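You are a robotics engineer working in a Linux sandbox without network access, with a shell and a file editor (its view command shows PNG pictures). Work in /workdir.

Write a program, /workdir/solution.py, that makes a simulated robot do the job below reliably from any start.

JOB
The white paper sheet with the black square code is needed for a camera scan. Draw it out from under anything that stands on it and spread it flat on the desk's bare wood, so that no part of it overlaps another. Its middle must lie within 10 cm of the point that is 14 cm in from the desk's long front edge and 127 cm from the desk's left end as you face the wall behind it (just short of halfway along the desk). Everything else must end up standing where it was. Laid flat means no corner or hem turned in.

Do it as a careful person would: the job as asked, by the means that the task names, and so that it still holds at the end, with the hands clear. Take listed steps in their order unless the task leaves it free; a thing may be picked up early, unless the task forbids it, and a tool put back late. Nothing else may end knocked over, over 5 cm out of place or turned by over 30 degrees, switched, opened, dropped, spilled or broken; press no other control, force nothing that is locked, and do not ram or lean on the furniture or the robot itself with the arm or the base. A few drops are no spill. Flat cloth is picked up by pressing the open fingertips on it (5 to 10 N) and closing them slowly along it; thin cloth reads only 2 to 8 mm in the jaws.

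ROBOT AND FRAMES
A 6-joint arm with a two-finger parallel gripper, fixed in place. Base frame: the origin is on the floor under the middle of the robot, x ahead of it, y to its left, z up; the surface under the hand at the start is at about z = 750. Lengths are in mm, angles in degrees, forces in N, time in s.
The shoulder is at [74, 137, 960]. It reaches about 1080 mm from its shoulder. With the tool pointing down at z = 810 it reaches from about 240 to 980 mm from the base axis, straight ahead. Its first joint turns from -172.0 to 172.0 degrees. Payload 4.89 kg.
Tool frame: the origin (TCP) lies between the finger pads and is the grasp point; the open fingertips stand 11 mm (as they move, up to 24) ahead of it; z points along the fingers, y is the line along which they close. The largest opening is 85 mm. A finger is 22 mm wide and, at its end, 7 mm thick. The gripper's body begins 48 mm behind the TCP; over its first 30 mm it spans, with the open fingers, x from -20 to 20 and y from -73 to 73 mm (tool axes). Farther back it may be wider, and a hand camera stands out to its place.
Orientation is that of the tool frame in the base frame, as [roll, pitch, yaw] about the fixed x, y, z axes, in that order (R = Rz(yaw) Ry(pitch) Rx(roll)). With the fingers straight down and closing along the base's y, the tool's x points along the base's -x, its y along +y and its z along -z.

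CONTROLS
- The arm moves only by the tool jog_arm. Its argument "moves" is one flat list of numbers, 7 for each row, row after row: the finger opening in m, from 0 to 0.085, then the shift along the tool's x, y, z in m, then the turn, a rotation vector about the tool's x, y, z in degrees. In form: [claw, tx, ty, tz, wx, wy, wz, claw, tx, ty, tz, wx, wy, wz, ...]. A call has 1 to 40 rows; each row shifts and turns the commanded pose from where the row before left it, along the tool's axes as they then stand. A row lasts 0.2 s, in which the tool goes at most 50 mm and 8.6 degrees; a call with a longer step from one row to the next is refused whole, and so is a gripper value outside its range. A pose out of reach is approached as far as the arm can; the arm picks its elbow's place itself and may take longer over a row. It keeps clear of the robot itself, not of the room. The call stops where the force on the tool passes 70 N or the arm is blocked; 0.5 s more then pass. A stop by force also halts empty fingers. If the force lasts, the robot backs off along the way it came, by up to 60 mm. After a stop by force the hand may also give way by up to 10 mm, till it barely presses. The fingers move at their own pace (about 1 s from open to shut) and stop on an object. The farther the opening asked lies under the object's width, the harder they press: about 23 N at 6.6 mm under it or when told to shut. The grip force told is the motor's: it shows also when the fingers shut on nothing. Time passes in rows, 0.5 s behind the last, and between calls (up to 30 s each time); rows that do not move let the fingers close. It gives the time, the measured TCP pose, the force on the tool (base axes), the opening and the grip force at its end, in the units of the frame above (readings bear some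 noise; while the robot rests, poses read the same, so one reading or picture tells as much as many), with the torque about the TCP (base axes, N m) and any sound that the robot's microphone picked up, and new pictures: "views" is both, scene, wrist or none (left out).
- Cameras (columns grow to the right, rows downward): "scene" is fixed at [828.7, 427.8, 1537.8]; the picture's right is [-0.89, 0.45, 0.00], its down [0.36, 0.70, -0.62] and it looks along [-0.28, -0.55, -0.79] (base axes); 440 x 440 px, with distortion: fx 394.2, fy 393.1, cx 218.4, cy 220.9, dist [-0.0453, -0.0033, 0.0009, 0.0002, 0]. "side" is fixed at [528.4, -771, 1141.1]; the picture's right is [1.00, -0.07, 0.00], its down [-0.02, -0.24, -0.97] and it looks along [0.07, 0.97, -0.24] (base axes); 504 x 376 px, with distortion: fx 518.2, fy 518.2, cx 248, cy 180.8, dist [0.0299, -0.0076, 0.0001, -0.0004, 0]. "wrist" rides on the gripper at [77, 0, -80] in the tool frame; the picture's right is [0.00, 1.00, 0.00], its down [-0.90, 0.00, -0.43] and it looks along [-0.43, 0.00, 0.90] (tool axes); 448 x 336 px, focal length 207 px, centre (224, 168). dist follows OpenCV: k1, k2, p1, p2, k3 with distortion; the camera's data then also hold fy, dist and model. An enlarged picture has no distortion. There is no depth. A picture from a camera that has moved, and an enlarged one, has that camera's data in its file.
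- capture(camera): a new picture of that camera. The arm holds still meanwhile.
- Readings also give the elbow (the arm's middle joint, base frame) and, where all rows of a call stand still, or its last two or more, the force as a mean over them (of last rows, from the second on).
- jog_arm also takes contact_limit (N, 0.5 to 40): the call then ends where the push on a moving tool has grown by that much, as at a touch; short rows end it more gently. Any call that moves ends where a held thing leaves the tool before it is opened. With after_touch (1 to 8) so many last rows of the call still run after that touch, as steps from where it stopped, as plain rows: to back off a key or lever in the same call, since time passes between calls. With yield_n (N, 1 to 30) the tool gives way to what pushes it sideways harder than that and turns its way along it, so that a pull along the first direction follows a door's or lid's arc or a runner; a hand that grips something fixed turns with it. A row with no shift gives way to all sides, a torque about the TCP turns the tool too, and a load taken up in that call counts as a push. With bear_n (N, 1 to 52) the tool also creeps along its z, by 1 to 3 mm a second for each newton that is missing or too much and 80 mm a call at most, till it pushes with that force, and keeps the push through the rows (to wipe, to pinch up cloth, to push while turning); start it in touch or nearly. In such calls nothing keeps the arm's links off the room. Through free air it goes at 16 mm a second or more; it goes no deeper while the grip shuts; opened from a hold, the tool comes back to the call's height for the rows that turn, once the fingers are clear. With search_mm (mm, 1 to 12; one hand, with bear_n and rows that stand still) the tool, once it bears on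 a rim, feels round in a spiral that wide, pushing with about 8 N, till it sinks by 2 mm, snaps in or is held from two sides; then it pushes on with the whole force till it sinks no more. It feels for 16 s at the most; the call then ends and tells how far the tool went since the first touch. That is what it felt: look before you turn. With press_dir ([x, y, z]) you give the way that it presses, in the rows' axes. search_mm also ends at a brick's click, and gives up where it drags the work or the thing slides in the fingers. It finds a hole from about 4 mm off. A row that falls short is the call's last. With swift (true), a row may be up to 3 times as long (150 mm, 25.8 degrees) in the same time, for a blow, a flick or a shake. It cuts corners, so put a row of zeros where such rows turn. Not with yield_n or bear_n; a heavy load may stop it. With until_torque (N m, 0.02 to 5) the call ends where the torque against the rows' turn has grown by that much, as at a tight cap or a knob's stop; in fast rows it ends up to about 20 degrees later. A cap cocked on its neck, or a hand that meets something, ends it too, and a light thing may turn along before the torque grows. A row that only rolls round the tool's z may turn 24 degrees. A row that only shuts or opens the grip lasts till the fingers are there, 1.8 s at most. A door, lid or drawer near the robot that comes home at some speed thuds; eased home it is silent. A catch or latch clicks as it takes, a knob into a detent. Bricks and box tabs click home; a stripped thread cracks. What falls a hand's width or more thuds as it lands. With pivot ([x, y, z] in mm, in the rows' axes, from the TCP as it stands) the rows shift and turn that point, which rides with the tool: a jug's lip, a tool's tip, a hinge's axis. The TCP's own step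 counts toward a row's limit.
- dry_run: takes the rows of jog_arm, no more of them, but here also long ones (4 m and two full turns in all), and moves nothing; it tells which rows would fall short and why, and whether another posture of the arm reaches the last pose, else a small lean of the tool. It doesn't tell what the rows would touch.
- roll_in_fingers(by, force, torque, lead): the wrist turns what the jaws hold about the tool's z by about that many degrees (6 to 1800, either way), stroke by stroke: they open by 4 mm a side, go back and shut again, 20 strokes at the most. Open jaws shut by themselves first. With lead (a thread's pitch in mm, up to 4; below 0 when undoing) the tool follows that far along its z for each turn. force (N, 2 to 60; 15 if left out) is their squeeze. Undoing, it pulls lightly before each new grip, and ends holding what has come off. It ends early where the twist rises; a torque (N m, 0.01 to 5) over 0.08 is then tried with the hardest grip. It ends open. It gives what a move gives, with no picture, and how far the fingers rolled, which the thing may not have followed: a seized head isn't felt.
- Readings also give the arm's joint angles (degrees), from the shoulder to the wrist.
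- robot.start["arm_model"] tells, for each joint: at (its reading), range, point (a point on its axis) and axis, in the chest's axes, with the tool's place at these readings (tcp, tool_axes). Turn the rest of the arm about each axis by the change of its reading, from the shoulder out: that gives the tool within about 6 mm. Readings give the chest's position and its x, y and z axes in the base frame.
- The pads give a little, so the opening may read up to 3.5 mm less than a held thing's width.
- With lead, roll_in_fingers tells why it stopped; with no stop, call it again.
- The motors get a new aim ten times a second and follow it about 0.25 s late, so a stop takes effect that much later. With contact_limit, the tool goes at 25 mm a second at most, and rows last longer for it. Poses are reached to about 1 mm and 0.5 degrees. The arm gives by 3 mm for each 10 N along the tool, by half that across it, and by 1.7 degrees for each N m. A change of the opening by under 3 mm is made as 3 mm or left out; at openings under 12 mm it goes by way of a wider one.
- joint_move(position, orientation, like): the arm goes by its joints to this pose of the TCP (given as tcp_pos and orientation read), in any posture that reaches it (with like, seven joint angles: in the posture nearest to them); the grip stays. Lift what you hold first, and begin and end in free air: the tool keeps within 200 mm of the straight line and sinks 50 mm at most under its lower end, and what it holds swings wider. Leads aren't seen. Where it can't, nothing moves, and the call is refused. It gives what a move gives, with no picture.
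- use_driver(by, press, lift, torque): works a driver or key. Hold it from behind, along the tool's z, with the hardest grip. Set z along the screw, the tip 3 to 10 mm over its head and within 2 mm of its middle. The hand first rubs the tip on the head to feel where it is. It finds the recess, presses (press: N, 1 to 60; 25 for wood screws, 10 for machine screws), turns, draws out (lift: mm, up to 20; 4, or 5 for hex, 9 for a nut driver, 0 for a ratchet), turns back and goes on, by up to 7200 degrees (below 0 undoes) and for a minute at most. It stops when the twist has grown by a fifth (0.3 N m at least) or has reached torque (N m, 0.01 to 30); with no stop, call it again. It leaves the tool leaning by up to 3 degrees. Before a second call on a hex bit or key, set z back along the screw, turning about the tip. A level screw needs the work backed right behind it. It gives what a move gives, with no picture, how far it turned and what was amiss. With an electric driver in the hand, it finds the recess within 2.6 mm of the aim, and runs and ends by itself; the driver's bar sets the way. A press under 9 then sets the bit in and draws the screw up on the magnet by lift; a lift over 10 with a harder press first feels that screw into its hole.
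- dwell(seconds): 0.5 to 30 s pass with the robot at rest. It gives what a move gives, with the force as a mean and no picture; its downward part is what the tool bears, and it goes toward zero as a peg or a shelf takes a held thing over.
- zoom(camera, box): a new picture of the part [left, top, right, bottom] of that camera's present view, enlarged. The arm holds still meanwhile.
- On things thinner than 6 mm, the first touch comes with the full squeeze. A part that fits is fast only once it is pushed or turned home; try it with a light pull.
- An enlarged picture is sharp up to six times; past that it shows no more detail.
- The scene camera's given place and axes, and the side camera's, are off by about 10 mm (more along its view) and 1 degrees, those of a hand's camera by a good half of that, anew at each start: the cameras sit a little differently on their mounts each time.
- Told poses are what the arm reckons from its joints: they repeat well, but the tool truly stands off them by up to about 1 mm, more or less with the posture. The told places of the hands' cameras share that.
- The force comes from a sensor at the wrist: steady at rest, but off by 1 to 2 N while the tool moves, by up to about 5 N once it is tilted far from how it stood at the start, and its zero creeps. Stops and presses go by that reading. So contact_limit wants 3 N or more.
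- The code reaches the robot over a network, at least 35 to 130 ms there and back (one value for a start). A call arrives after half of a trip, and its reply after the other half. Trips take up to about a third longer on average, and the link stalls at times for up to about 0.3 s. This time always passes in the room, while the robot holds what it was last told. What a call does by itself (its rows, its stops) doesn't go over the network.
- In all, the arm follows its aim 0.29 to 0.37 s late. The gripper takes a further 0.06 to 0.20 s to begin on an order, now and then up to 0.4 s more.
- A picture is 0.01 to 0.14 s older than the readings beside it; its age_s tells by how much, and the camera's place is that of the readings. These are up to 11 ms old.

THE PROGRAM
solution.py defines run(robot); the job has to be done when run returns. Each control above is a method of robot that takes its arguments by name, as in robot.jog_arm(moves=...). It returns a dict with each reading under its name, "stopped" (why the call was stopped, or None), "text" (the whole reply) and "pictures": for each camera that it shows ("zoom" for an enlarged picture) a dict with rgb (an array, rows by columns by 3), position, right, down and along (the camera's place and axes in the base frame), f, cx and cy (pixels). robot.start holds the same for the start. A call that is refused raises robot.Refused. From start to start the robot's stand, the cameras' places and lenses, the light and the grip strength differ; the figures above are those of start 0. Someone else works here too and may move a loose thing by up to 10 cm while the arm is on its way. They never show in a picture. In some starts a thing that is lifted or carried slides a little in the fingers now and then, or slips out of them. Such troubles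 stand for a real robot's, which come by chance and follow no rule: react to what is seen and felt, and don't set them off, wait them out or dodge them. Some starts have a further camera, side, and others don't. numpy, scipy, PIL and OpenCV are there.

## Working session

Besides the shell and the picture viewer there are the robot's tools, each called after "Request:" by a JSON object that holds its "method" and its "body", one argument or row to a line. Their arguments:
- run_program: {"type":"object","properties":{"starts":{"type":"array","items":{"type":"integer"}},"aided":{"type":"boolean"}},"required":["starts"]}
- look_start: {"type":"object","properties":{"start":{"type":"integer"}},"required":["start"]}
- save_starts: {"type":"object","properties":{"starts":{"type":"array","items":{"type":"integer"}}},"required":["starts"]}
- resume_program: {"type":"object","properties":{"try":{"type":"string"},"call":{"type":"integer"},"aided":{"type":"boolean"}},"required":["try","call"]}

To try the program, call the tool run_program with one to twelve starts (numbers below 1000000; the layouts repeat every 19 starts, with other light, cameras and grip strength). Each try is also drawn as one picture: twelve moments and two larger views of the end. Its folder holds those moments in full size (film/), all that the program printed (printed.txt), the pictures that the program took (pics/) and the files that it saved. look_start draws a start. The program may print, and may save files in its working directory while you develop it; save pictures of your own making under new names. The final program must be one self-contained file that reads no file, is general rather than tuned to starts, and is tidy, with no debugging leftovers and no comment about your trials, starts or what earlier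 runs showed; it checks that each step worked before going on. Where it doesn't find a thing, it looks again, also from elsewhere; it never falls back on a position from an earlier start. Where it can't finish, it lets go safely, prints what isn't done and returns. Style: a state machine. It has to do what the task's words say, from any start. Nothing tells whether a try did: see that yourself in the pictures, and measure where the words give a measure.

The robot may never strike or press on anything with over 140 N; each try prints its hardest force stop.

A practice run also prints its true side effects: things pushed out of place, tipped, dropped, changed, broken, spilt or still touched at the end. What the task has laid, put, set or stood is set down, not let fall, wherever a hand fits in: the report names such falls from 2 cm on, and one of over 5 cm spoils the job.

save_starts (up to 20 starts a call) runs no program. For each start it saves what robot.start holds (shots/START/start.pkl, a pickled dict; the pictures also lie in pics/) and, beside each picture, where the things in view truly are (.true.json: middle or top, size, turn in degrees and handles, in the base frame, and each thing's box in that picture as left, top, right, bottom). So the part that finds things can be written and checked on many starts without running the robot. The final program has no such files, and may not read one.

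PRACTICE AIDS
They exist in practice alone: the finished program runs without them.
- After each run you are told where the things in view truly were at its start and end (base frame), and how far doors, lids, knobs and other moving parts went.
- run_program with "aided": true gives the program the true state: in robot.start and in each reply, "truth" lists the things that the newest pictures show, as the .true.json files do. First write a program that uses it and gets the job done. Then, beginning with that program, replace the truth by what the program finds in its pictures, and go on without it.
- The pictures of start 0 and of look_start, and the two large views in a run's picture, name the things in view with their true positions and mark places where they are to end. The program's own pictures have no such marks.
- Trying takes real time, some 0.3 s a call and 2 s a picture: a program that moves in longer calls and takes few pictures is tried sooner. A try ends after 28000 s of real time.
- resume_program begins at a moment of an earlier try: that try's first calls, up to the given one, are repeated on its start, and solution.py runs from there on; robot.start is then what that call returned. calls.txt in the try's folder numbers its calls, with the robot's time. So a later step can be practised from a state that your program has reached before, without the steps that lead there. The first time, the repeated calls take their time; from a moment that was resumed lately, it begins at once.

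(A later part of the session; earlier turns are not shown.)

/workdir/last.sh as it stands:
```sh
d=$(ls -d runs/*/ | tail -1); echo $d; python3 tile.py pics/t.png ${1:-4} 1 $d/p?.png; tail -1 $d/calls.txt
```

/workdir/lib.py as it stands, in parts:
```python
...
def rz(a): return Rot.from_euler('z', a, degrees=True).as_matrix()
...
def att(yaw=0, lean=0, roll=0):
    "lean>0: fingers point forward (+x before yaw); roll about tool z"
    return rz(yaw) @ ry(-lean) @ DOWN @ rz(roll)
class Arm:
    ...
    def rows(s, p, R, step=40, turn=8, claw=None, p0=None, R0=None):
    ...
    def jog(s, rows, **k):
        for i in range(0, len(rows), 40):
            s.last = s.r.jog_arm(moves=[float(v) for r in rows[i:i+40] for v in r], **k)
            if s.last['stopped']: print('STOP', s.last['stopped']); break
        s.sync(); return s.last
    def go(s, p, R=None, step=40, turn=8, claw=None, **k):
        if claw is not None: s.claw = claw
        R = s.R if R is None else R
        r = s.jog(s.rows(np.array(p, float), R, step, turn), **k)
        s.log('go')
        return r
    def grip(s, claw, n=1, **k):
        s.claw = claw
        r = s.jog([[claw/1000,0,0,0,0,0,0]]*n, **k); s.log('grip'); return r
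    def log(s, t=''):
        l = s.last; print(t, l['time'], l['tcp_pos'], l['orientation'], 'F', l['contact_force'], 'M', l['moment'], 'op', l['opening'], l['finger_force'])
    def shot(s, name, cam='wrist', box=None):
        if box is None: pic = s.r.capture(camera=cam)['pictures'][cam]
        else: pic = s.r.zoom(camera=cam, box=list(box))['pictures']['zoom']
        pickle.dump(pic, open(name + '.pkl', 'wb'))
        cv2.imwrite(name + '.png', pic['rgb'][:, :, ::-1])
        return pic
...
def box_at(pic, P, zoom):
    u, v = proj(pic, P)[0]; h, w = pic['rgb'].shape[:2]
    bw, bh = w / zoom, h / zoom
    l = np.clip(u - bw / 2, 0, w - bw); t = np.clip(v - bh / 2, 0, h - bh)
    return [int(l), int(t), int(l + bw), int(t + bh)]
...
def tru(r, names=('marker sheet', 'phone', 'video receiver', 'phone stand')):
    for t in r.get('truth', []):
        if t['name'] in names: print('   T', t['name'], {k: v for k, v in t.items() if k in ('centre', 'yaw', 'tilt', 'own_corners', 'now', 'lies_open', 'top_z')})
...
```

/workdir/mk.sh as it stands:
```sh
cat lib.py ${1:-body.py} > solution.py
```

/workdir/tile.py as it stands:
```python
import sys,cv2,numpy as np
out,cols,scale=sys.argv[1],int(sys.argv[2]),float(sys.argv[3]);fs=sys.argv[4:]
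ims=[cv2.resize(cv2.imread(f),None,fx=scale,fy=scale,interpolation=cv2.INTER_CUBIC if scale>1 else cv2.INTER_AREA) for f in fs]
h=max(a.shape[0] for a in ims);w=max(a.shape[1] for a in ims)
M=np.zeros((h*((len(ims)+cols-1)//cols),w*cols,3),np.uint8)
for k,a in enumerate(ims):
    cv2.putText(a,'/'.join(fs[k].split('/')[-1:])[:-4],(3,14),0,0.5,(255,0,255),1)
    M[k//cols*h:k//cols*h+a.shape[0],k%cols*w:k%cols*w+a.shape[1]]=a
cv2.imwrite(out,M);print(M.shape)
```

View /workdir/pics/t.png

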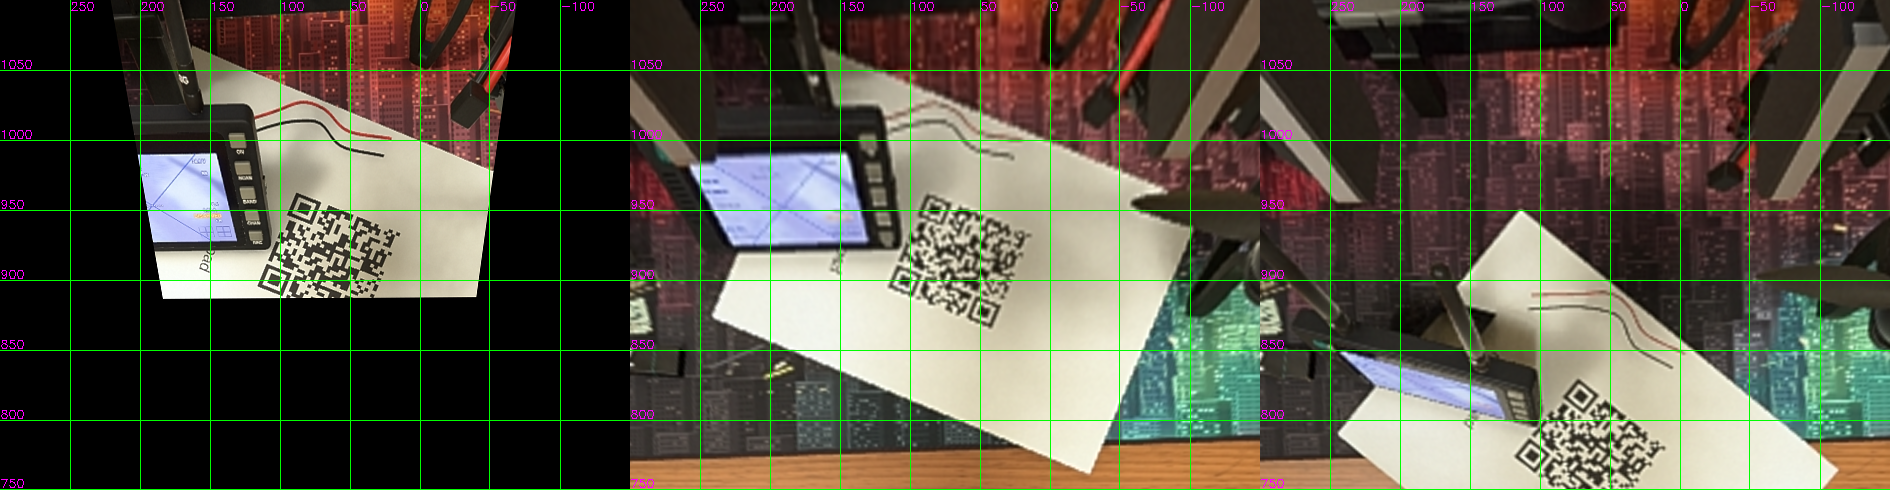

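```bash
cd /workdir && cat > body.py <<'E'
N=('marker sheet','video receiver','black jumper wire','red jumper wire')
def pose(xy, yaw, lean, tip=21.5, z=753):
    R = att(yaw, lean)
    f = rz(yaw) @ [1,0,0]
    # xy: lowest edge
    low = R @ np.array([11*np.tanh(lean/3), 0, tip])
    c = R @ np.array([0,0,tip])
    return np.array([xy[0]-c[0], xy[1]-c[1], z-low[2]]), R
def run(robot):
    a = Arm(robot)
    p,R = pose((841,56), -18, -4)
    a.go(p+[0,0,200], R, claw=50); a.shot('p0')
    a.go(p+[0,0,15], R, step=20); a.shot('p1')
    a.go(p+[0,0,-5], contact_limit=3, step=4)
    a.grip(50, 3, bear_n=3)
    way=[((870,58),-16,0),((910,62),-12,5),((950,68),-8,12),((992,74),-5,22)]
    for i,w in enumerate(way):
        p,R = pose(*w)
        r = a.jog(a.rows(p,R,step=4,turn=2), bear_n=3, views='wrist'); a.log(); tru(r,N); print(p)
        cv2.imwrite('p%d.png'%(i+2), r['pictures']['wrist']['rgb'][...,::-1])
    a.go(a.p+[-10,0,10]); a.go(a.p+[-60,-15,30], att(-5,8)); a.shot('p6')
    a.go([880,60,1000], att(0,0), claw=85); pic=a.shot('p7')
    r = robot.zoom(camera='wrist', box=box_at(pic, np.array([960, 75, 753.]), 2)); tru(r, N); cv2.imwrite('p8.png', r['pictures']['zoom']['rgb'][..., ::-1])
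E
sh mk.sh
```

```text
(no output)
```

Request:
{"method": "resume_program", "body": {
  "try": "runs/012_start0",
  "call": 46,
  "aided": true
}}

```text
start 0: the program ran to its end; ended at 93 s after 16 calls; force stops 0; side effects: phone was pushed out of place; receiver was pushed out of place; receiver aerial was changed; picture: runs/013_start0/film.png
truly, at the start (base frame, mm): marker sheet middle [917.0, 63.0, 753.0], its own corners [[877.0, 240.0, 753.0], [763.0, -34.0, 753.0], [957.0, -115.0, 753.0], [1071.0, 159.0, 754.0]], 100% lying open; desk front strip top [600.0, -320.0, 750.0], turned -90.0 degrees; lock nut middle [857.0, -106.0, 877.0], turned -90.0 degrees; aisle side propeller middle [851.0, -90.0, 870.0], turned -90.0 degrees; aisle side small motor middle [857.0, -106.0, 857.0], turned to 0.0 degrees (shut 0.0, open 360.0); propeller nut middle [659.0, 397.0, 907.0], turned -90.0 degrees; aisle side heavy motor middle [659.0, 397.0, 860.0], turned to -0.0 degrees (shut 0.0, open 360.0); phone middle [930.0, 24.0, 828.0], turned -93.0 degrees; inner whip aerial middle [962.0, 131.0, 875.0], turned to -0.0 degrees (shut 0.0, open 75.0); outer whip aerial middle [961.0, 207.0, 877.0], turned to -0.0 degrees (shut 0.0, open 75.0); video receiver middle [938.0, 172.0, 793.0], turned -89.0 degrees; usb stick middle [844.0, 294.0, 758.0], turned -4.0 degrees; phone stand middle [965.0, 22.0, 784.0], turned to 44.0 degrees (shut 0.0, open 44.0); propeller nut middle [1035.0, 64.0, 911.0], turned -90.0 degrees; inner heavy motor middle [1035.0, 64.0, 864.0], turned to -0.0 degrees (shut 0.0, open 360.0); cream flight battery middle [984.0, -91.0, 881.0], turned -90.0 degrees
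truly, at the end (base frame, mm): marker sheet middle [894.0, 38.0, 757.0], its own corners [[792.0, 188.0, 753.0], [787.0, -99.0, 793.0], [995.0, -111.0, 773.0], [1002.0, 183.0, 753.0]], 100% lying open; desk front strip top [600.0, -320.0, 750.0], turned -90.0 degrees; propeller nut middle [1034.0, 64.0, 911.0], turned -90.0 degrees; receiver power button middle [886.0, 99.0, 825.0], slid to -0.0 (shut 0.0, open 1.0); outer whip aerial middle [860.0, 195.0, 877.0], turned to -0.3 degrees (shut 0.0, open 75.0); inner whip aerial middle [922.0, 140.0, 838.0], turned to -75.0 degrees (shut 0.0, open 75.0); receiver search button middle [882.0, 97.0, 811.0], slid to -0.0 (shut 0.0, open 1.0); inner heavy motor middle [1034.0, 64.0, 864.0], turned to 0.0 degrees (shut 0.0, open 360.0); receiver band button middle [879.0, 95.0, 798.0], slid to -0.0 (shut 0.0, open 1.0); lock nut middle [856.0, -107.0, 877.0], turned -90.0 degrees; aisle side propeller middle [850.0, -91.0, 870.0], turned -90.0 degrees; receiver channel button middle [875.0, 93.0, 784.0], slid to -0.0 (shut 0.0, open 1.0); aisle side small motor middle [856.0, -107.0, 857.0], turned to -0.0 degrees (shut 0.0, open 360.0); video receiver middle [856.0, 153.0, 793.0], turned -62.0 degrees; receiver record button middle [871.0, 91.0, 771.0], slid to -0.0 (shut 0.0, open 1.0); inner small motor middle [1070.0, 18.0, 857.0], turned to -0.0 degrees (shut 0.0, open 360.0)
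truly, parts that move: aisle side small motor turns from 0 (shut) to 360 (open) degrees: 0 at the start, 0 to 0 on the way, -0 at the end; aisle side heavy motor turns from 0 (shut) to 360 (open) degrees: -0 at the start, -0 to -0 on the way, 0 at the end; inner whip aerial turns from 0 (shut) to 75 (open) degrees: -0 at the start, -75 to -0 on the way, -75 at the end; outer whip aerial turns from 0 (shut) to 75 (open) degrees: -0 at the start, -0.3 to -0 on the way, -0.3 at the end; phone stand turns from 0 (shut) to 44 (open) degrees: 44 at the start, 43.9 to 44 on the way, 43.9 at the end; inner heavy motor turns from 0 (shut) to 360 (open) degrees: -0 at the start, -0 to -0 on the way, 0 at the end; battery strap turns from 0 (shut) to 150 (open) degrees: -0 at the start, -0 to -0 on the way, -0 at the end; inner small motor turns from 0 (shut) to 360 (open) degrees: 0 at the start, 0 to 0 on the way, -0 at the end
jumper wire {'centre': [895.0, 56.0, 754.0], 'top_z': 754.0}
   T red jumper wire {'centre': [906.0, 53.0, 754.0], 'top_z': 754.0}
   T video receiver {'centre': [826.0, 170.0, 793.0], 'yaw': -90.0, 'tilt': 73}
[870.   58.  774.5]
 83.6 [908.3, 62.2, 775.4] [-179.8, 4.7, 168.2] F [-1.4, -0.2, 1.6] M [0.11, 0.05, 0.03] op 50.3 0.3
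   T marker sheet {'centre': [843.0, 45.0, 760.0], 'top_z': 802.0, 'own_corners': [[786.0, 216.0, 753.0], [700.0, -66.0, 769.0], [868.0, -108.0, 753.0], [987.0, 155.0, 753.0]], 'lies_open': 0.98}
   T black jumper wire {'centre': [932.0, 67.0, 756.0], 'top_z': 760.0}
   T red jumper wire {'centre': [944.0, 66.0, 756.0], 'top_z': 762.0}
   T video receiver {'centre': [839.0, 161.0, 793.0], 'yaw': -77.0, 'tilt': 73}
[908.16709962  62.389595   775.31085305]
 86.4 [945.5, 68.7, 776.2] [179.8, 12.2, 171.9] F [-0.7, 0.4, 2.7] M [-0.09, 0.17, -0.02] op 50.3 0.4
   T marker sheet {'centre': [876.0, 39.0, 757.0], 'top_z': 794.0, 'own_corners': [[785.0, 196.0, 753.0], [758.0, -97.0, 774.0], [967.0, -110.0, 794.0], [994.0, 177.0, 753.0]], 'lies_open': 1.0}
   T black jumper wire {'centre': [959.0, 79.0, 754.0], 'top_z': 754.0}
   T red jumper wire {'centre': [970.0, 80.0, 754.0], 'top_z': 754.0}
   T video receiver {'centre': [849.0, 152.0, 793.0], 'yaw': -66.0, 'tilt': 73}
[945.57340137  68.62211787 776.3156681 ]
 89.2 [983.8, 74.7, 777.0] [-179.9, 21.9, 175.1] F [1.0, 0.7, 2.4] M [-0.02, 0.34, -0.01] op 50.3 0.5
   T marker sheet {'centre': [894.0, 38.0, 757.0], 'top_z': 791.0, 'own_corners': [[792.0, 188.0, 753.0], [786.0, -100.0, 791.0], [995.0, -110.0, 777.0], [1002.0, 183.0, 753.0]], 'lies_open': 1.0}
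   T black jumper wire {'centre': [982.0, 85.0, 754.0], 'top_z': 754.0}
   T red jumper wire {'centre': [986.0, 86.0, 754.0], 'top_z': 754.0}
   T video receiver {'centre': [858.0, 149.0, 793.0], 'yaw': -62.0, 'tilt': 73}
[983.9766063   74.70195599 777.05512188]
go 90.1 [974.1, 74.4, 785.8] [-179.8, 22.1, 175.1] F [1.9, 0.5, 0.9] M [-0.09, 0.33, -0.05] op 50.0 0.0
go 91.3 [913.9, 60.2, 816.6] [179.9, 8.4, 175.0] F [1.3, 0.4, 0.6] M [-0.06, 0.21, -0.02] op 50.0 0.1
go 93.2 [881.3, 59.2, 1000.3] [179.9, -0.4, 179.8] F [0.0, -0.1, -0.5] M [0.01, 0.01, -0.01] op 85.1 0.0
   T marker sheet {'centre': [894.0, 38.0, 757.0], 'top_z': 793.0, 'own_corners': [[792.0, 188.0, 753.0], [787.0, -99.0, 793.0], [995.0, -111.0, 773.0], [1002.0, 183.0, 753.0]], 'lies_open': 1.0}
   T video receiver {'centre': [856.0, 153.0, 793.0], 'yaw': -62.0, 'tilt': 73}
```

```bash
cd /workdir && sh last.sh 3; head -20 runs/013_start0/printed.txt | cut -c1-300
```

```text
runs/013_start0/
(1008, 1344, 3)
62 93.4 s zoom
go 72.3 [842.0, 55.1, 975.6] [-179.8, -3.9, 161.9] F [-0.2, 0.2, -0.1] M [-0.03, -0.03, -0.01] op 50.0 0.1
go 75.2 [842.8, 55.8, 790.2] [179.7, -4.0, 162.4] F [-0.1, -0.2, 0.5] M [0.04, -0.02, -0.01] op 50.0 0.2
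STOP stopped in row 6: the force on the tool changed by as much as was asked; the commanded pose now lies on the row's line, as far along as the tool got
go 77.2 [842.7, 55.4, 775.4] [179.7, -3.9, 162.4] F [0.1, -0.2, 0.9] M [0.0, -0.02, 0.0] op 50.3 0.0
grip 78.6 [842.8, 55.4, 775.3] [179.7, -3.9, 162.4] F [-0.5, 0.0, 4.2] M [0.03, -0.02, -0.03] op 50.3 1.0
 80.8 [869.3, 58.7, 774.4] [-180.0, 0.0, 163.8] F [-1.7, -0.1, 2.1] M [0.07, 0.01, 0.06] op 50.3 0.5
   T marker sheet {'centre': [803.0, 55.0, 753.0], 'top_z': 754.0, 'own_corners': [[787.0, 236.0, 753.0], [637.0, -20.0, 750.0], [818.0, -126.0, 753.0], [969.0, 130.0, 753.0]], 'lies_open': 1.0}
   T black jumper wire {'centre': [895.0, 56.0, 754.0], 'top_z': 754.0}
   T red jumper wire {'centre': [906.0, 53.0, 754.0], 'top_z': 754.0}
   T video receiver {'centre': [826.0, 170.0, 793.0], 'yaw': -90.0, 'tilt': 73}
[870.   58.  774.5]
 83.6 [908.3, 62.2, 775.4] [-179.8, 4.7, 168.2] F [-1.4, -0.2, 1.6] M [0.11, 0.05, 0.03] op 50.3 0.3
   T marker sheet {'centre': [843.0, 45.0, 760.0], 'top_z': 802.0, 'own_corners': [[786.0, 216.0, 753.0], [700.0, -66.0, 769.0], [868.0, -108.0, 753.0], [987.0, 155.0, 753.0]], 'lies_open': 0.98}
   T black jumper wire {'centre': [932.0, 67.0, 756.0], 'top_z': 760.0}
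   T red jumper wire {'centre': [944.0, 66.0, 756.0], 'top_z': 762.0}
   T video receiver {'centre': [839.0, 161.0, 793.0], 'yaw': -77.0, 'tilt': 73}
[908.16709962  62.389595   775.31085305]
 86.4 [945.5, 68.7, 776.2] [179.8, 12.2, 171.9] F [-0.7, 0.4, 2.7] M [-0.09, 0.17, -0.02] op 50.3 0.4
   T marker sheet {'centre': [876.0, 39.0, 757.0], 'top_z': 794.0, 'own_corners': [[785.0, 196.0, 753.0], [758.0, -97.0, 774.0], [967.0, -110.0, 794.0], [994.0, 177.0, 753.0]], 'lies_open': 1.0}
   T black jumper wire {'centre': [959.0, 79.0, 754.0], 'top_z': 754.0}
```

View /workdir/pics/t.png

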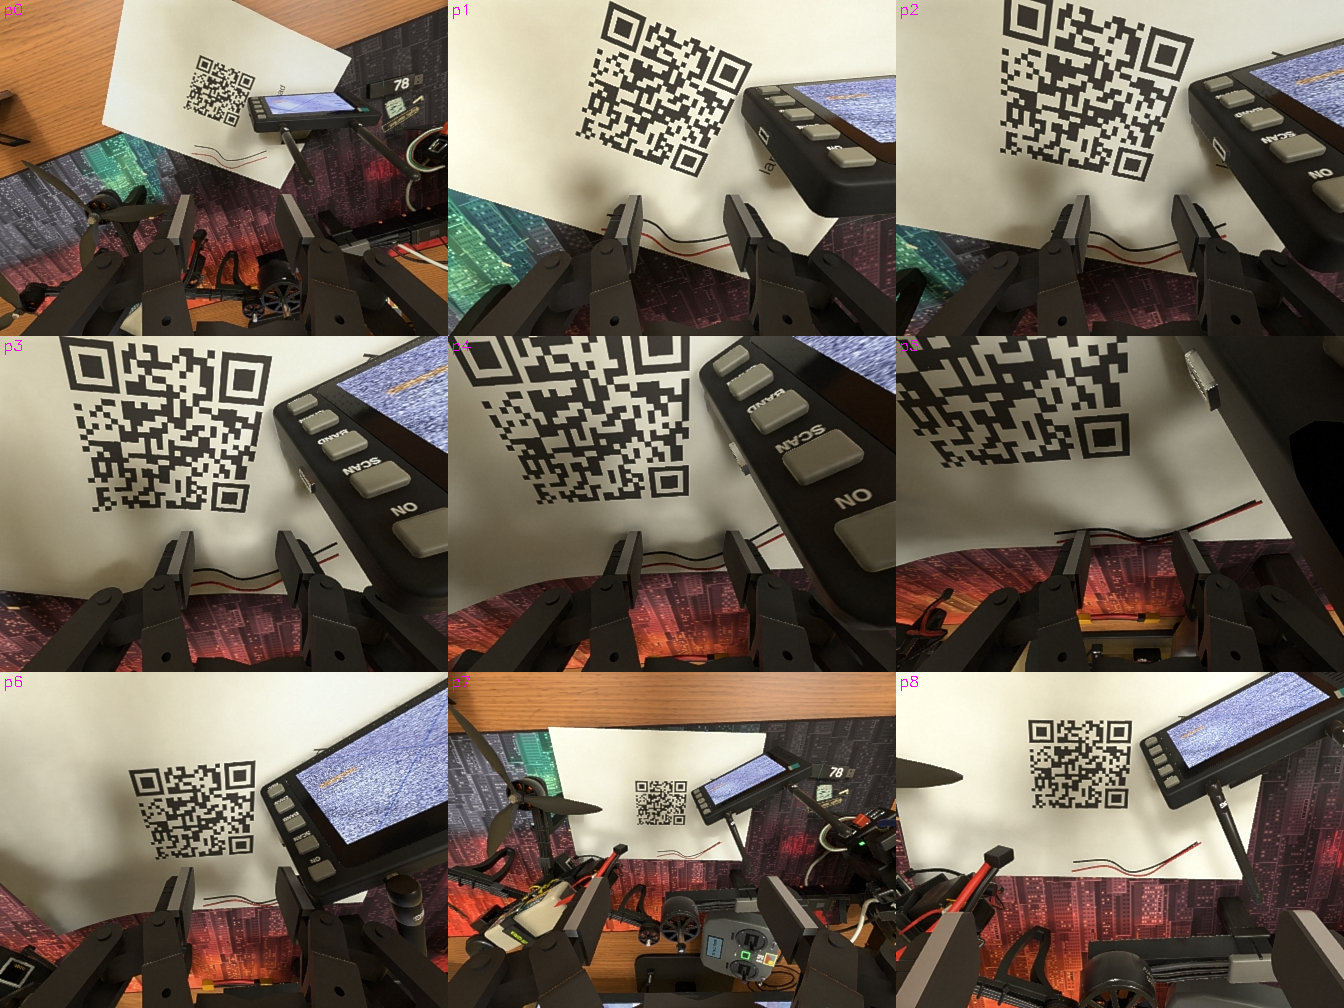

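View /workdir/runs/013_start0/film.png

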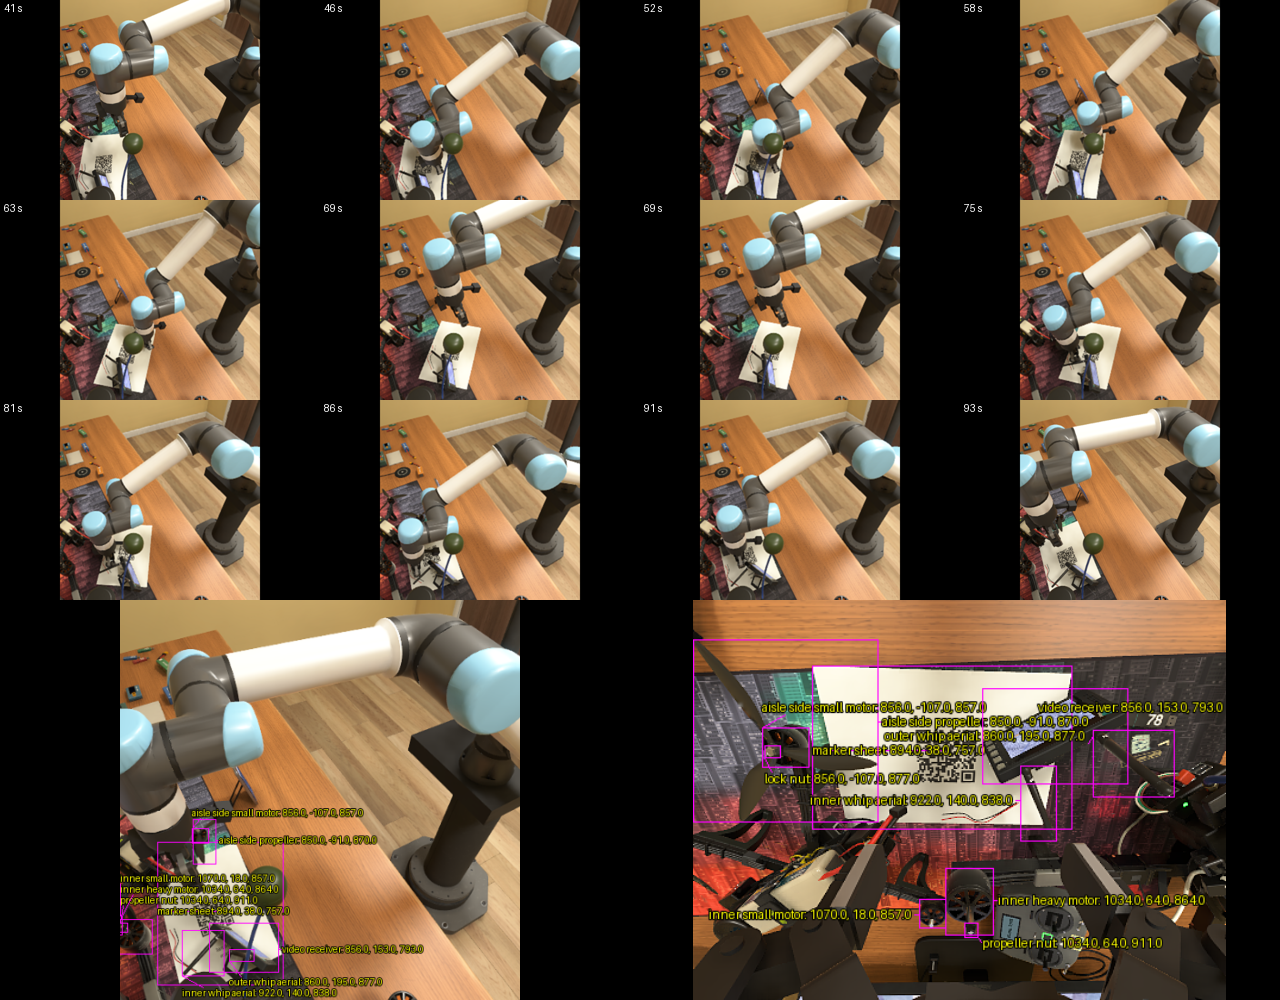

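```bash
cd /workdir && cat > body.py <<'E'
N=('marker sheet','video receiver','black jumper wire','red jumper wire')
def shift(a, ds, **k):
    rows=[[a.claw/1000, *(a.R.T@np.array(d,float)/1000), 0,0,0] for d in ds]
    r=a.jog(rows, **k); a.log('sh'); return r
def run(robot):
    a = Arm(robot)
    R = att(-12,-2)
    a.go([850,54,950], R, claw=20)
    a.go([850,54,790], R, step=20); a.shot('p0')
    a.go(a.p+[0,0,-18], contact_limit=3, step=2)
    r=shift(a,[[0,0,0]]*3)
    z0=a.p[2]
    for i in range(8):
        if a.p[2]>z0+0.6: break
        shift(a,[[0,0,0.3]]+[[0,0,0]]*2)
    for i in range(7):
        r=shift(a,[[2.5,0.3,0]]*4, views='wrist'); tru(r,N)
        cv2.imwrite('p%d.png'%(i+1), r['pictures']['wrist']['rgb'][...,::-1])
    a.go(a.p+[-5,0,10]); a.go([880,50,1000], att(0,0), claw=85); pic=a.shot('p8')
E
sh mk.sh
```

```text
(no output)
```

Request:
{"method": "resume_program", "body": {
  "try": "runs/012_start0",
  "call": 46,
  "aided": true
}}

```text
start 0: the program ran to its end; ended at 97 s after 18 calls; force stops 0; side effects: phone was pushed out of place; receiver was pushed out of place; picture: runs/014_start0/film.png
truly, at the start (base frame, mm): marker sheet middle [917.0, 63.0, 753.0], its own corners [[877.0, 240.0, 753.0], [763.0, -34.0, 753.0], [957.0, -115.0, 753.0], [1071.0, 159.0, 754.0]], 100% lying open; desk front strip top [600.0, -320.0, 750.0], turned -90.0 degrees; lock nut middle [857.0, -106.0, 877.0], turned -90.0 degrees; aisle side propeller middle [851.0, -90.0, 870.0], turned -90.0 degrees; aisle side small motor middle [857.0, -106.0, 857.0], turned to 0.0 degrees (shut 0.0, open 360.0); propeller nut middle [659.0, 397.0, 907.0], turned -90.0 degrees; aisle side heavy motor middle [659.0, 397.0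, 860.0], turned to -0.0 degrees (shut 0.0, open 360.0); phone middle [930.0, 24.0, 828.0], turned -93.0 degrees; inner whip aerial middle [962.0, 131.0, 875.0], turned to -0.0 degrees (shut 0.0, open 75.0); outer whip aerial middle [961.0, 207.0, 877.0], turned to -0.0 degrees (shut 0.0, open 75.0); video receiver middle [938.0, 172.0, 793.0], turned -89.0 degrees; usb stick middle [844.0, 294.0, 758.0], turned -4.0 degrees; phone stand middle [965.0, 22.0, 784.0], turned to 44.0 degrees (shut 0.0, open 44.0); propeller nut middle [1035.0, 64.0, 911.0], turned -90.0 degrees; inner heavy motor middle [1035.0, 64.0, 864.0], turned to -0.0 degrees (shut 0.0, open 360.0); cream flight battery middle [984.0, -91.0, 881.0], turned -90.0 degrees
truly, at the end (base frame, mm): marker sheet middle [779.0, 62.0, 752.0], its own corners [[792.0, 244.0, 753.0], [604.0, 14.0, 750.0], [767.0, -119.0, 752.0], [955.0, 111.0, 753.0]], 100% lying open; desk front strip top [600.0, -320.0, 750.0], turned -90.0 degrees; inner whip aerial middle [848.0, 123.0, 874.0], turned to -2.8 degrees (shut 0.0, open 75.0); propeller nut middle [1034.0, 64.0, 911.0], turned -90.0 degrees; outer whip aerial middle [862.0, 199.0, 877.0], turned to -0.2 degrees (shut 0.0, open 75.0); receiver power button middle [820.0, 108.0, 825.0], slid to -0.0 (shut 0.0, open 1.0); lock nut middle [856.0, -107.0, 877.0], turned -90.0 degrees; aisle side propeller middle [850.0, -91.0, 870.0], turned -90.0 degrees; inner heavy motor middle [1034.0, 64.0, 864.0], turned to 0.0 degrees (shut 0.0, open 360.0); receiver search button middle [816.0, 109.0, 811.0], slid to -0.0 (shut 0.0, open 1.0); aisle side small motor middle [856.0, -107.0, 857.0], turned to 0.0 degrees (shut 0.0, open 360.0); receiver band button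 middle [812.0, 110.0, 798.0], slid to -0.0 (shut 0.0, open 1.0); receiver channel button middle [808.0, 111.0, 784.0], slid to -0.0 (shut 0.0, open 1.0); cream flight battery middle [983.0, -91.0, 881.0], turned -90.0 degrees; inner small motor middle [1070.0, 19.0, 857.0], turned to -0.0 degrees (shut 0.0, open 360.0); video receiver middle [832.0, 169.0, 793.0], turned -102.0 degrees
truly, parts that move: aisle side small motor turns from 0 (shut) to 360 (open) degrees: 0 at the start, 0 to 0 on the way, 0 at the end; aisle side heavy motor turns from 0 (shut) to 360 (open) degrees: -0 at the start, -0 to -0 on the way, -0 at the end; inner whip aerial turns from 0 (shut) to 75 (open) degrees: -0 at the start, -2.8 to -0 on the way, -2.8 at the end; outer whip aerial turns from 0 (shut) to 75 (open) degrees: -0 at the start, -0.2 to -0 on the way, -0.2 at the end; phone stand turns from 0 (shut) to 44 (open) degrees: 44 at the start, 44 to 44 on the way, 44 at the end; inner heavy motor turns from 0 (shut) to 360 (open) degrees: -0 at the start, -0 to -0 on the way, 0 at the end; receiver power button slides from 0 (shut) to 1 (open) mm: -0 at the start, -0 to -0 on the way, -0 at the end; receiver search button slides from 0 (shut) to 1 (open) mm: -0 at the start, -0 to -0 on the way, -0 at the end
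e {'centre': [876.0, 51.0, 754.0], 'top_z': 755.0}
   T red jumper wire {'centre': [880.0, 45.0, 754.0], 'top_z': 754.0}
   T video receiver {'centre': [832.0, 169.0, 793.0], 'yaw': -102.0, 'tilt': 73}
sh 89.5 [890.8, 58.0, 779.0] [180.0, -1.9, 168.1] F [-0.6, -0.2, -0.1] M [0.02, -0.11, -0.01] op 20.0 0.1
   T marker sheet {'centre': [779.0, 62.0, 752.0], 'top_z': 754.0, 'own_corners': [[792.0, 244.0, 753.0], [604.0, 14.0, 750.0], [767.0, -119.0, 752.0], [955.0, 111.0, 753.0]], 'lies_open': 1.0}
   T black jumper wire {'centre': [885.0, 53.0, 754.0], 'top_z': 754.0}
   T red jumper wire {'centre': [889.0, 47.0, 754.0], 'top_z': 754.0}
   T video receiver {'centre': [832.0, 169.0, 793.0], 'yaw': -102.0, 'tilt': 73}
sh 91.1 [900.8, 59.0, 778.9] [180.0, -1.9, 168.1] F [-0.8, -0.4, 0.2] M [0.06, -0.1, -0.03] op 20.0 0.1
   T marker sheet {'centre': [779.0, 62.0, 752.0], 'top_z': 754.0, 'own_corners': [[792.0, 244.0, 753.0], [604.0, 14.0, 750.0], [767.0, -119.0, 752.0], [955.0, 111.0, 753.0]], 'lies_open': 1.0}
   T black jumper wire {'centre': [891.0, 55.0, 754.0], 'top_z': 754.0}
   T red jumper wire {'centre': [898.0, 49.0, 754.0], 'top_z': 754.0}
   T video receiver {'centre': [832.0, 169.0, 793.0], 'yaw': -102.0, 'tilt': 73}
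sh 92.7 [910.2, 60.3, 779.0] [180.0, -1.9, 168.1] F [-0.5, -0.4, 0.0] M [0.03, -0.09, -0.01] op 20.0 0.1
   T marker sheet {'centre': [779.0, 62.0, 752.0], 'top_z': 754.0, 'own_corners': [[792.0, 244.0, 753.0], [604.0, 14.0, 750.0], [767.0, -119.0, 752.0], [955.0, 111.0, 753.0]], 'lies_open': 1.0}
   T red jumper wire {'centre': [903.0, 51.0, 754.0], 'top_z': 754.0}
   T black jumper wire {'centre': [892.0, 55.0, 754.0], 'top_z': 754.0}
   T video receiver {'centre': [832.0, 169.0, 793.0], 'yaw': -102.0, 'tilt': 73}
sh 94.3 [920.8, 61.0, 779.3] [180.0, -1.9, 168.1] F [-0.4, -0.5, -0.6] M [0.06, -0.05, -0.02] op 20.0 0.1
   T marker sheet {'centre': [779.0, 62.0, 752.0], 'top_z': 754.0, 'own_corners': [[792.0, 244.0, 753.0], [604.0, 14.0, 750.0], [767.0, -119.0, 752.0], [955.0, 111.0, 753.0]], 'lies_open': 1.0}
   T red jumper wire {'centre': [903.0, 50.0, 754.0], 'top_z': 754.0}
   T black jumper wire {'centre': [892.0, 55.0, 754.0], 'top_z': 754.0}
   T video receiver {'centre': [832.0, 169.0, 793.0], 'yaw': -102.0, 'tilt': 73}
go 95.3 [915.8, 61.6, 787.9] [179.7, -2.0, 168.2] F [1.1, 0.7, -4.1] M [0.18, 0.11, 0.06] op 19.2 0.1
go 97.2 [880.0, 51.3, 1001.6] [-179.5, -0.2, 179.8] F [-0.4, -0.3, 0.1] M [0.04, -0.05, -0.01] op 85.1 0.0
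```

```bash
cd /workdir && sh last.sh 3; cat $(ls -d runs/*/ | tail -1)/printed.txt | cut -c1-220
```

```text
runs/014_start0/
(1008, 1344, 3)
64 97.3 s capture
go 72.8 [849.4, 54.1, 950.0] [180.0, -1.8, 168.1] F [-0.2, -0.4, 0.1] M [0.06, -0.05, 0.0] op 19.6 0.1
go 75.3 [850.0, 53.8, 790.0] [180.0, -1.9, 168.1] F [-0.3, -0.3, 0.5] M [0.04, -0.07, 0.01] op 19.6 0.0
STOP stopped in row 8: the force on the tool changed by as much as was asked; the commanded pose now lies on the row's line, as far along as the tool got
go 77.7 [850.1, 53.5, 778.2] [179.9, -1.8, 168.1] F [0.0, -0.5, 1.0] M [0.06, -0.02, 0.0] op 20.0 0.1
sh 79.1 [850.1, 53.5, 778.3] [180.0, -1.8, 168.1] F [0.2, -0.5, 0.7] M [0.07, 0.03, 0.0] op 20.0 0.0
sh 80.5 [850.1, 53.5, 778.3] [180.0, -1.8, 168.1] F [0.0, -0.3, 0.6] M [0.03, 0.01, 0.0] op 20.0 0.0
sh 81.9 [850.1, 53.5, 778.3] [180.0, -1.8, 168.1] F [-0.1, -0.5, 0.7] M [0.06, -0.01, 0.0] op 20.0 0.0
sh 83.2 [850.1, 53.5, 779.1] [180.0, -1.8, 168.1] F [-0.1, -0.3, 0.3] M [0.03, 0.0, 0.01] op 20.0 0.1
sh 84.8 [860.5, 54.2, 779.3] [180.0, -1.9, 168.1] F [-0.5, 0.0, -0.2] M [0.01, -0.06, -0.01] op 20.0 0.1
   T marker sheet {'centre': [779.0, 62.0, 752.0], 'top_z': 754.0, 'own_corners': [[792.0, 244.0, 753.0], [604.0, 14.0, 750.0], [767.0, -119.0, 752.0], [955.0, 111.0, 753.0]], 'lies_open': 1.0}
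   T black jumper wire {'centre': [870.0, 50.0, 754.0], 'top_z': 754.0}
   T red jumper wire {'centre': [880.0, 44.0, 754.0], 'top_z': 754.0}
   T video receiver {'centre': [832.0, 169.0, 793.0], 'yaw': -102.0, 'tilt': 73}
sh 86.4 [870.0, 55.9, 779.3] [180.0, -1.9, 168.1] F [-0.4, -0.3, 0.1] M [0.03, -0.06, 0.01] op 20.0 0.0
   T marker sheet {'centre': [779.0, 62.0, 752.0], 'top_z': 754.0, 'own_corners': [[792.0, 244.0, 753.0], [604.0, 14.0, 750.0], [767.0, -119.0, 752.0], [955.0, 111.0, 753.0]], 'lies_open': 1.0}
   T black jumper wire {'centre': [870.0, 50.0, 754.0], 'top_z': 754.0}
   T red jumper wire {'centre': [880.0, 44.0, 754.0], 'top_z': 754.0}
   T video receiver {'centre': [832.0, 169.0, 793.0], 'yaw': -102.0, 'tilt': 73}
sh 88.0 [880.6, 56.9, 778.8] [180.0, -1.9, 168.1] F [-0.4, 0.1, 0.2] M [-0.02, -0.05, -0.01] op 20.0 0.0
   T marker sheet {'centre': [779.0, 62.0, 752.0], 'top_z': 754.0, 'own_corners': [[792.0, 244.0, 753.0], [604.0, 14.0, 750.0], [767.0, -119.0, 752.0], [955.0, 111.0, 753.0]], 'lies_open': 1.0}
   T black jumper wire {'centre': [876.0, 51.0, 754.0], 'top_z': 755.0}
   T red jumper wire {'centre': [880.0, 45.0, 754.0], 'top_z': 754.0}
   T video receiver {'centre': [832.0, 169.0, 793.0], 'yaw': -102.0, 'tilt': 73}
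sh 89.5 [890.8, 58.0, 779.0] [180.0, -1.9, 168.1] F [-0.6, -0.2, -0.1] M [0.02, -0.11, -0.01] op 20.0 0.1
   T marker sheet {'centre': [779.0, 62.0, 752.0], 'top_z': 754.0, 'own_corners': [[792.0, 244.0, 753.0], [604.0, 14.0, 750.0], [767.0, -119.0, 752.0], [955.0, 111.0, 753.0]], 'lies_open': 1.0}
   T black jumper wire {'centre': [885.0, 53.0, 754.0], 'top_z': 754.0}
   T red jumper wire {'centre': [889.0, 47.0, 754.0], 'top_z': 754.0}
   T video receiver {'centre': [832.0, 169.0, 793.0], 'yaw': -102.0, 'tilt': 73}
sh 91.1 [900.8, 59.0, 778.9] [180.0, -1.9, 168.1] F [-0.8, -0.4, 0.2] M [0.06, -0.1, -0.03] op 20.0 0.1
   T marker sheet {'centre': [779.0, 62.0, 752.0], 'top_z': 754.0, 'own_corners': [[792.0, 244.0, 753.0], [604.0, 14.0, 750.0], [767.0, -119.0, 752.0], [955.0, 111.0, 753.0]], 'lies_open': 1.0}
   T black jumper wire {'centre': [891.0, 55.0, 754.0], 'top_z': 754.0}
   T red jumper wire {'centre': [898.0, 49.0, 754.0], 'top_z': 754.0}
   T video receiver {'centre': [832.0, 169.0, 793.0], 'yaw': -102.0, 'tilt': 73}
sh 92.7 [910.2, 60.3, 779.0] [180.0, -1.9, 168.1] F [-0.5, -0.4, 0.0] M [0.03, -0.09, -0.01] op 20.0 0.1
   T marker sheet {'centre': [779.0, 62.0, 752.0], 'top_z': 754.0, 'own_corners': [[792.0, 244.0, 753.0], [604.0, 14.0, 750.0], [767.0, -119.0, 752.0], [955.0, 111.0, 753.0]], 'lies_open': 1.0}
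   T red jumper wire {'centre': [903.0, 51.0, 754.0], 'top_z': 754.0}
   T black jumper wire {'centre': [892.0, 55.0, 754.0], 'top_z': 754.0}
   T video receiver {'centre': [832.0, 169.0, 793.0], 'yaw': -102.0, 'tilt': 73}
sh 94.3 [920.8, 61.0, 779.3] [180.0, -1.9, 168.1] F [-0.4, -0.5, -0.6] M [0.06, -0.05, -0.02] op 20.0 0.1
   T marker sheet {'centre': [779.0, 62.0, 752.0], 'top_z': 754.0, 'own_corners': [[792.0, 244.0, 753.0], [604.0, 14.0, 750.0], [767.0, -119.0, 752.0], [955.0, 111.0, 753.0]], 'lies_open': 1.0}
   T red jumper wire {'centre': [903.0, 50.0, 754.0], 'top_z': 754.0}
   T black jumper wire {'centre': [892.0, 55.0, 754.0], 'top_z': 754.0}
   T video receiver {'centre': [832.0, 169.0, 793.0], 'yaw': -102.0, 'tilt': 73}
go 95.3 [915.8, 61.6, 787.9] [179.7, -2.0, 168.2] F [1.1, 0.7, -4.1] M [0.18, 0.11, 0.06] op 19.2 0.1
go 97.2 [880.0, 51.3, 1001.6] [-179.5, -0.2, 179.8] F [-0.4, -0.3, 0.1] M [0.04, -0.05, -0.01] op 85.1 0.0
```

View /workdir/pics/t.png

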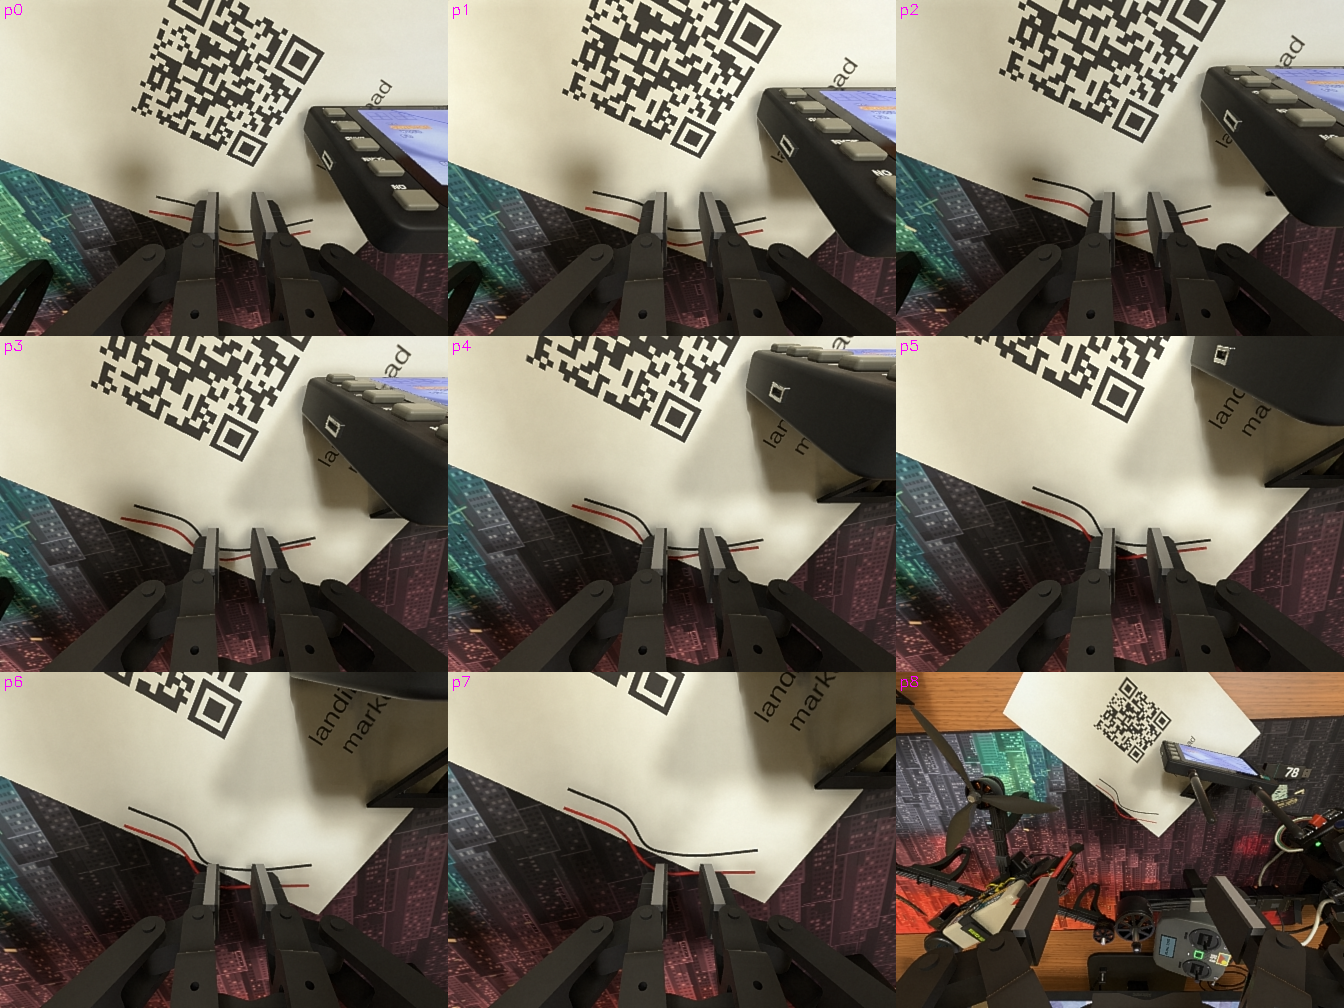

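```bash
cd /workdir && cat > body.py <<'E'
N=('marker sheet','video receiver','black jumper wire','red jumper wire')
def tr2(r):
    print('     ', [(t['name'][:5], t['centre'], t.get('yaw')) for t in r.get('truth',[]) if t['name'] in N])
def shift(a, ds, **k):
    rows=[[a.claw/1000, *(a.R.T@np.array(d,float)/1000), 0,0,0] for d in ds]
    r=a.jog(rows, **k); a.log('sh'); return r
def run(robot):
    a = Arm(robot)
    R = att(-5,0)
    a.go([890,50,950], R, claw=20)
    a.go([890,50,810], R, step=20)
    a.go([885,66,790], R, step=20); a.shot('p0')
    a.go(a.p+[0,0,-18], contact_limit=3, step=2)
    r=shift(a,[[0,0,0]]*3, bear_n=2)
    for i in range(6):
        r=shift(a,[[2.5,0.3,0]]*4, views='wrist', bear_n=2); tr2(r)
        cv2.imwrite('p%d.png'%(i+1), r['pictures']['wrist']['rgb'][...,::-1])
    a.go(a.p+[0,0,10]); a.shot('p7'); a.go([900,40,830], att(0,0)); a.go([880,40,1000], att(0,0), claw=85); pic=a.shot('p8')
E
sh mk.sh
```

```text
(no output)
```

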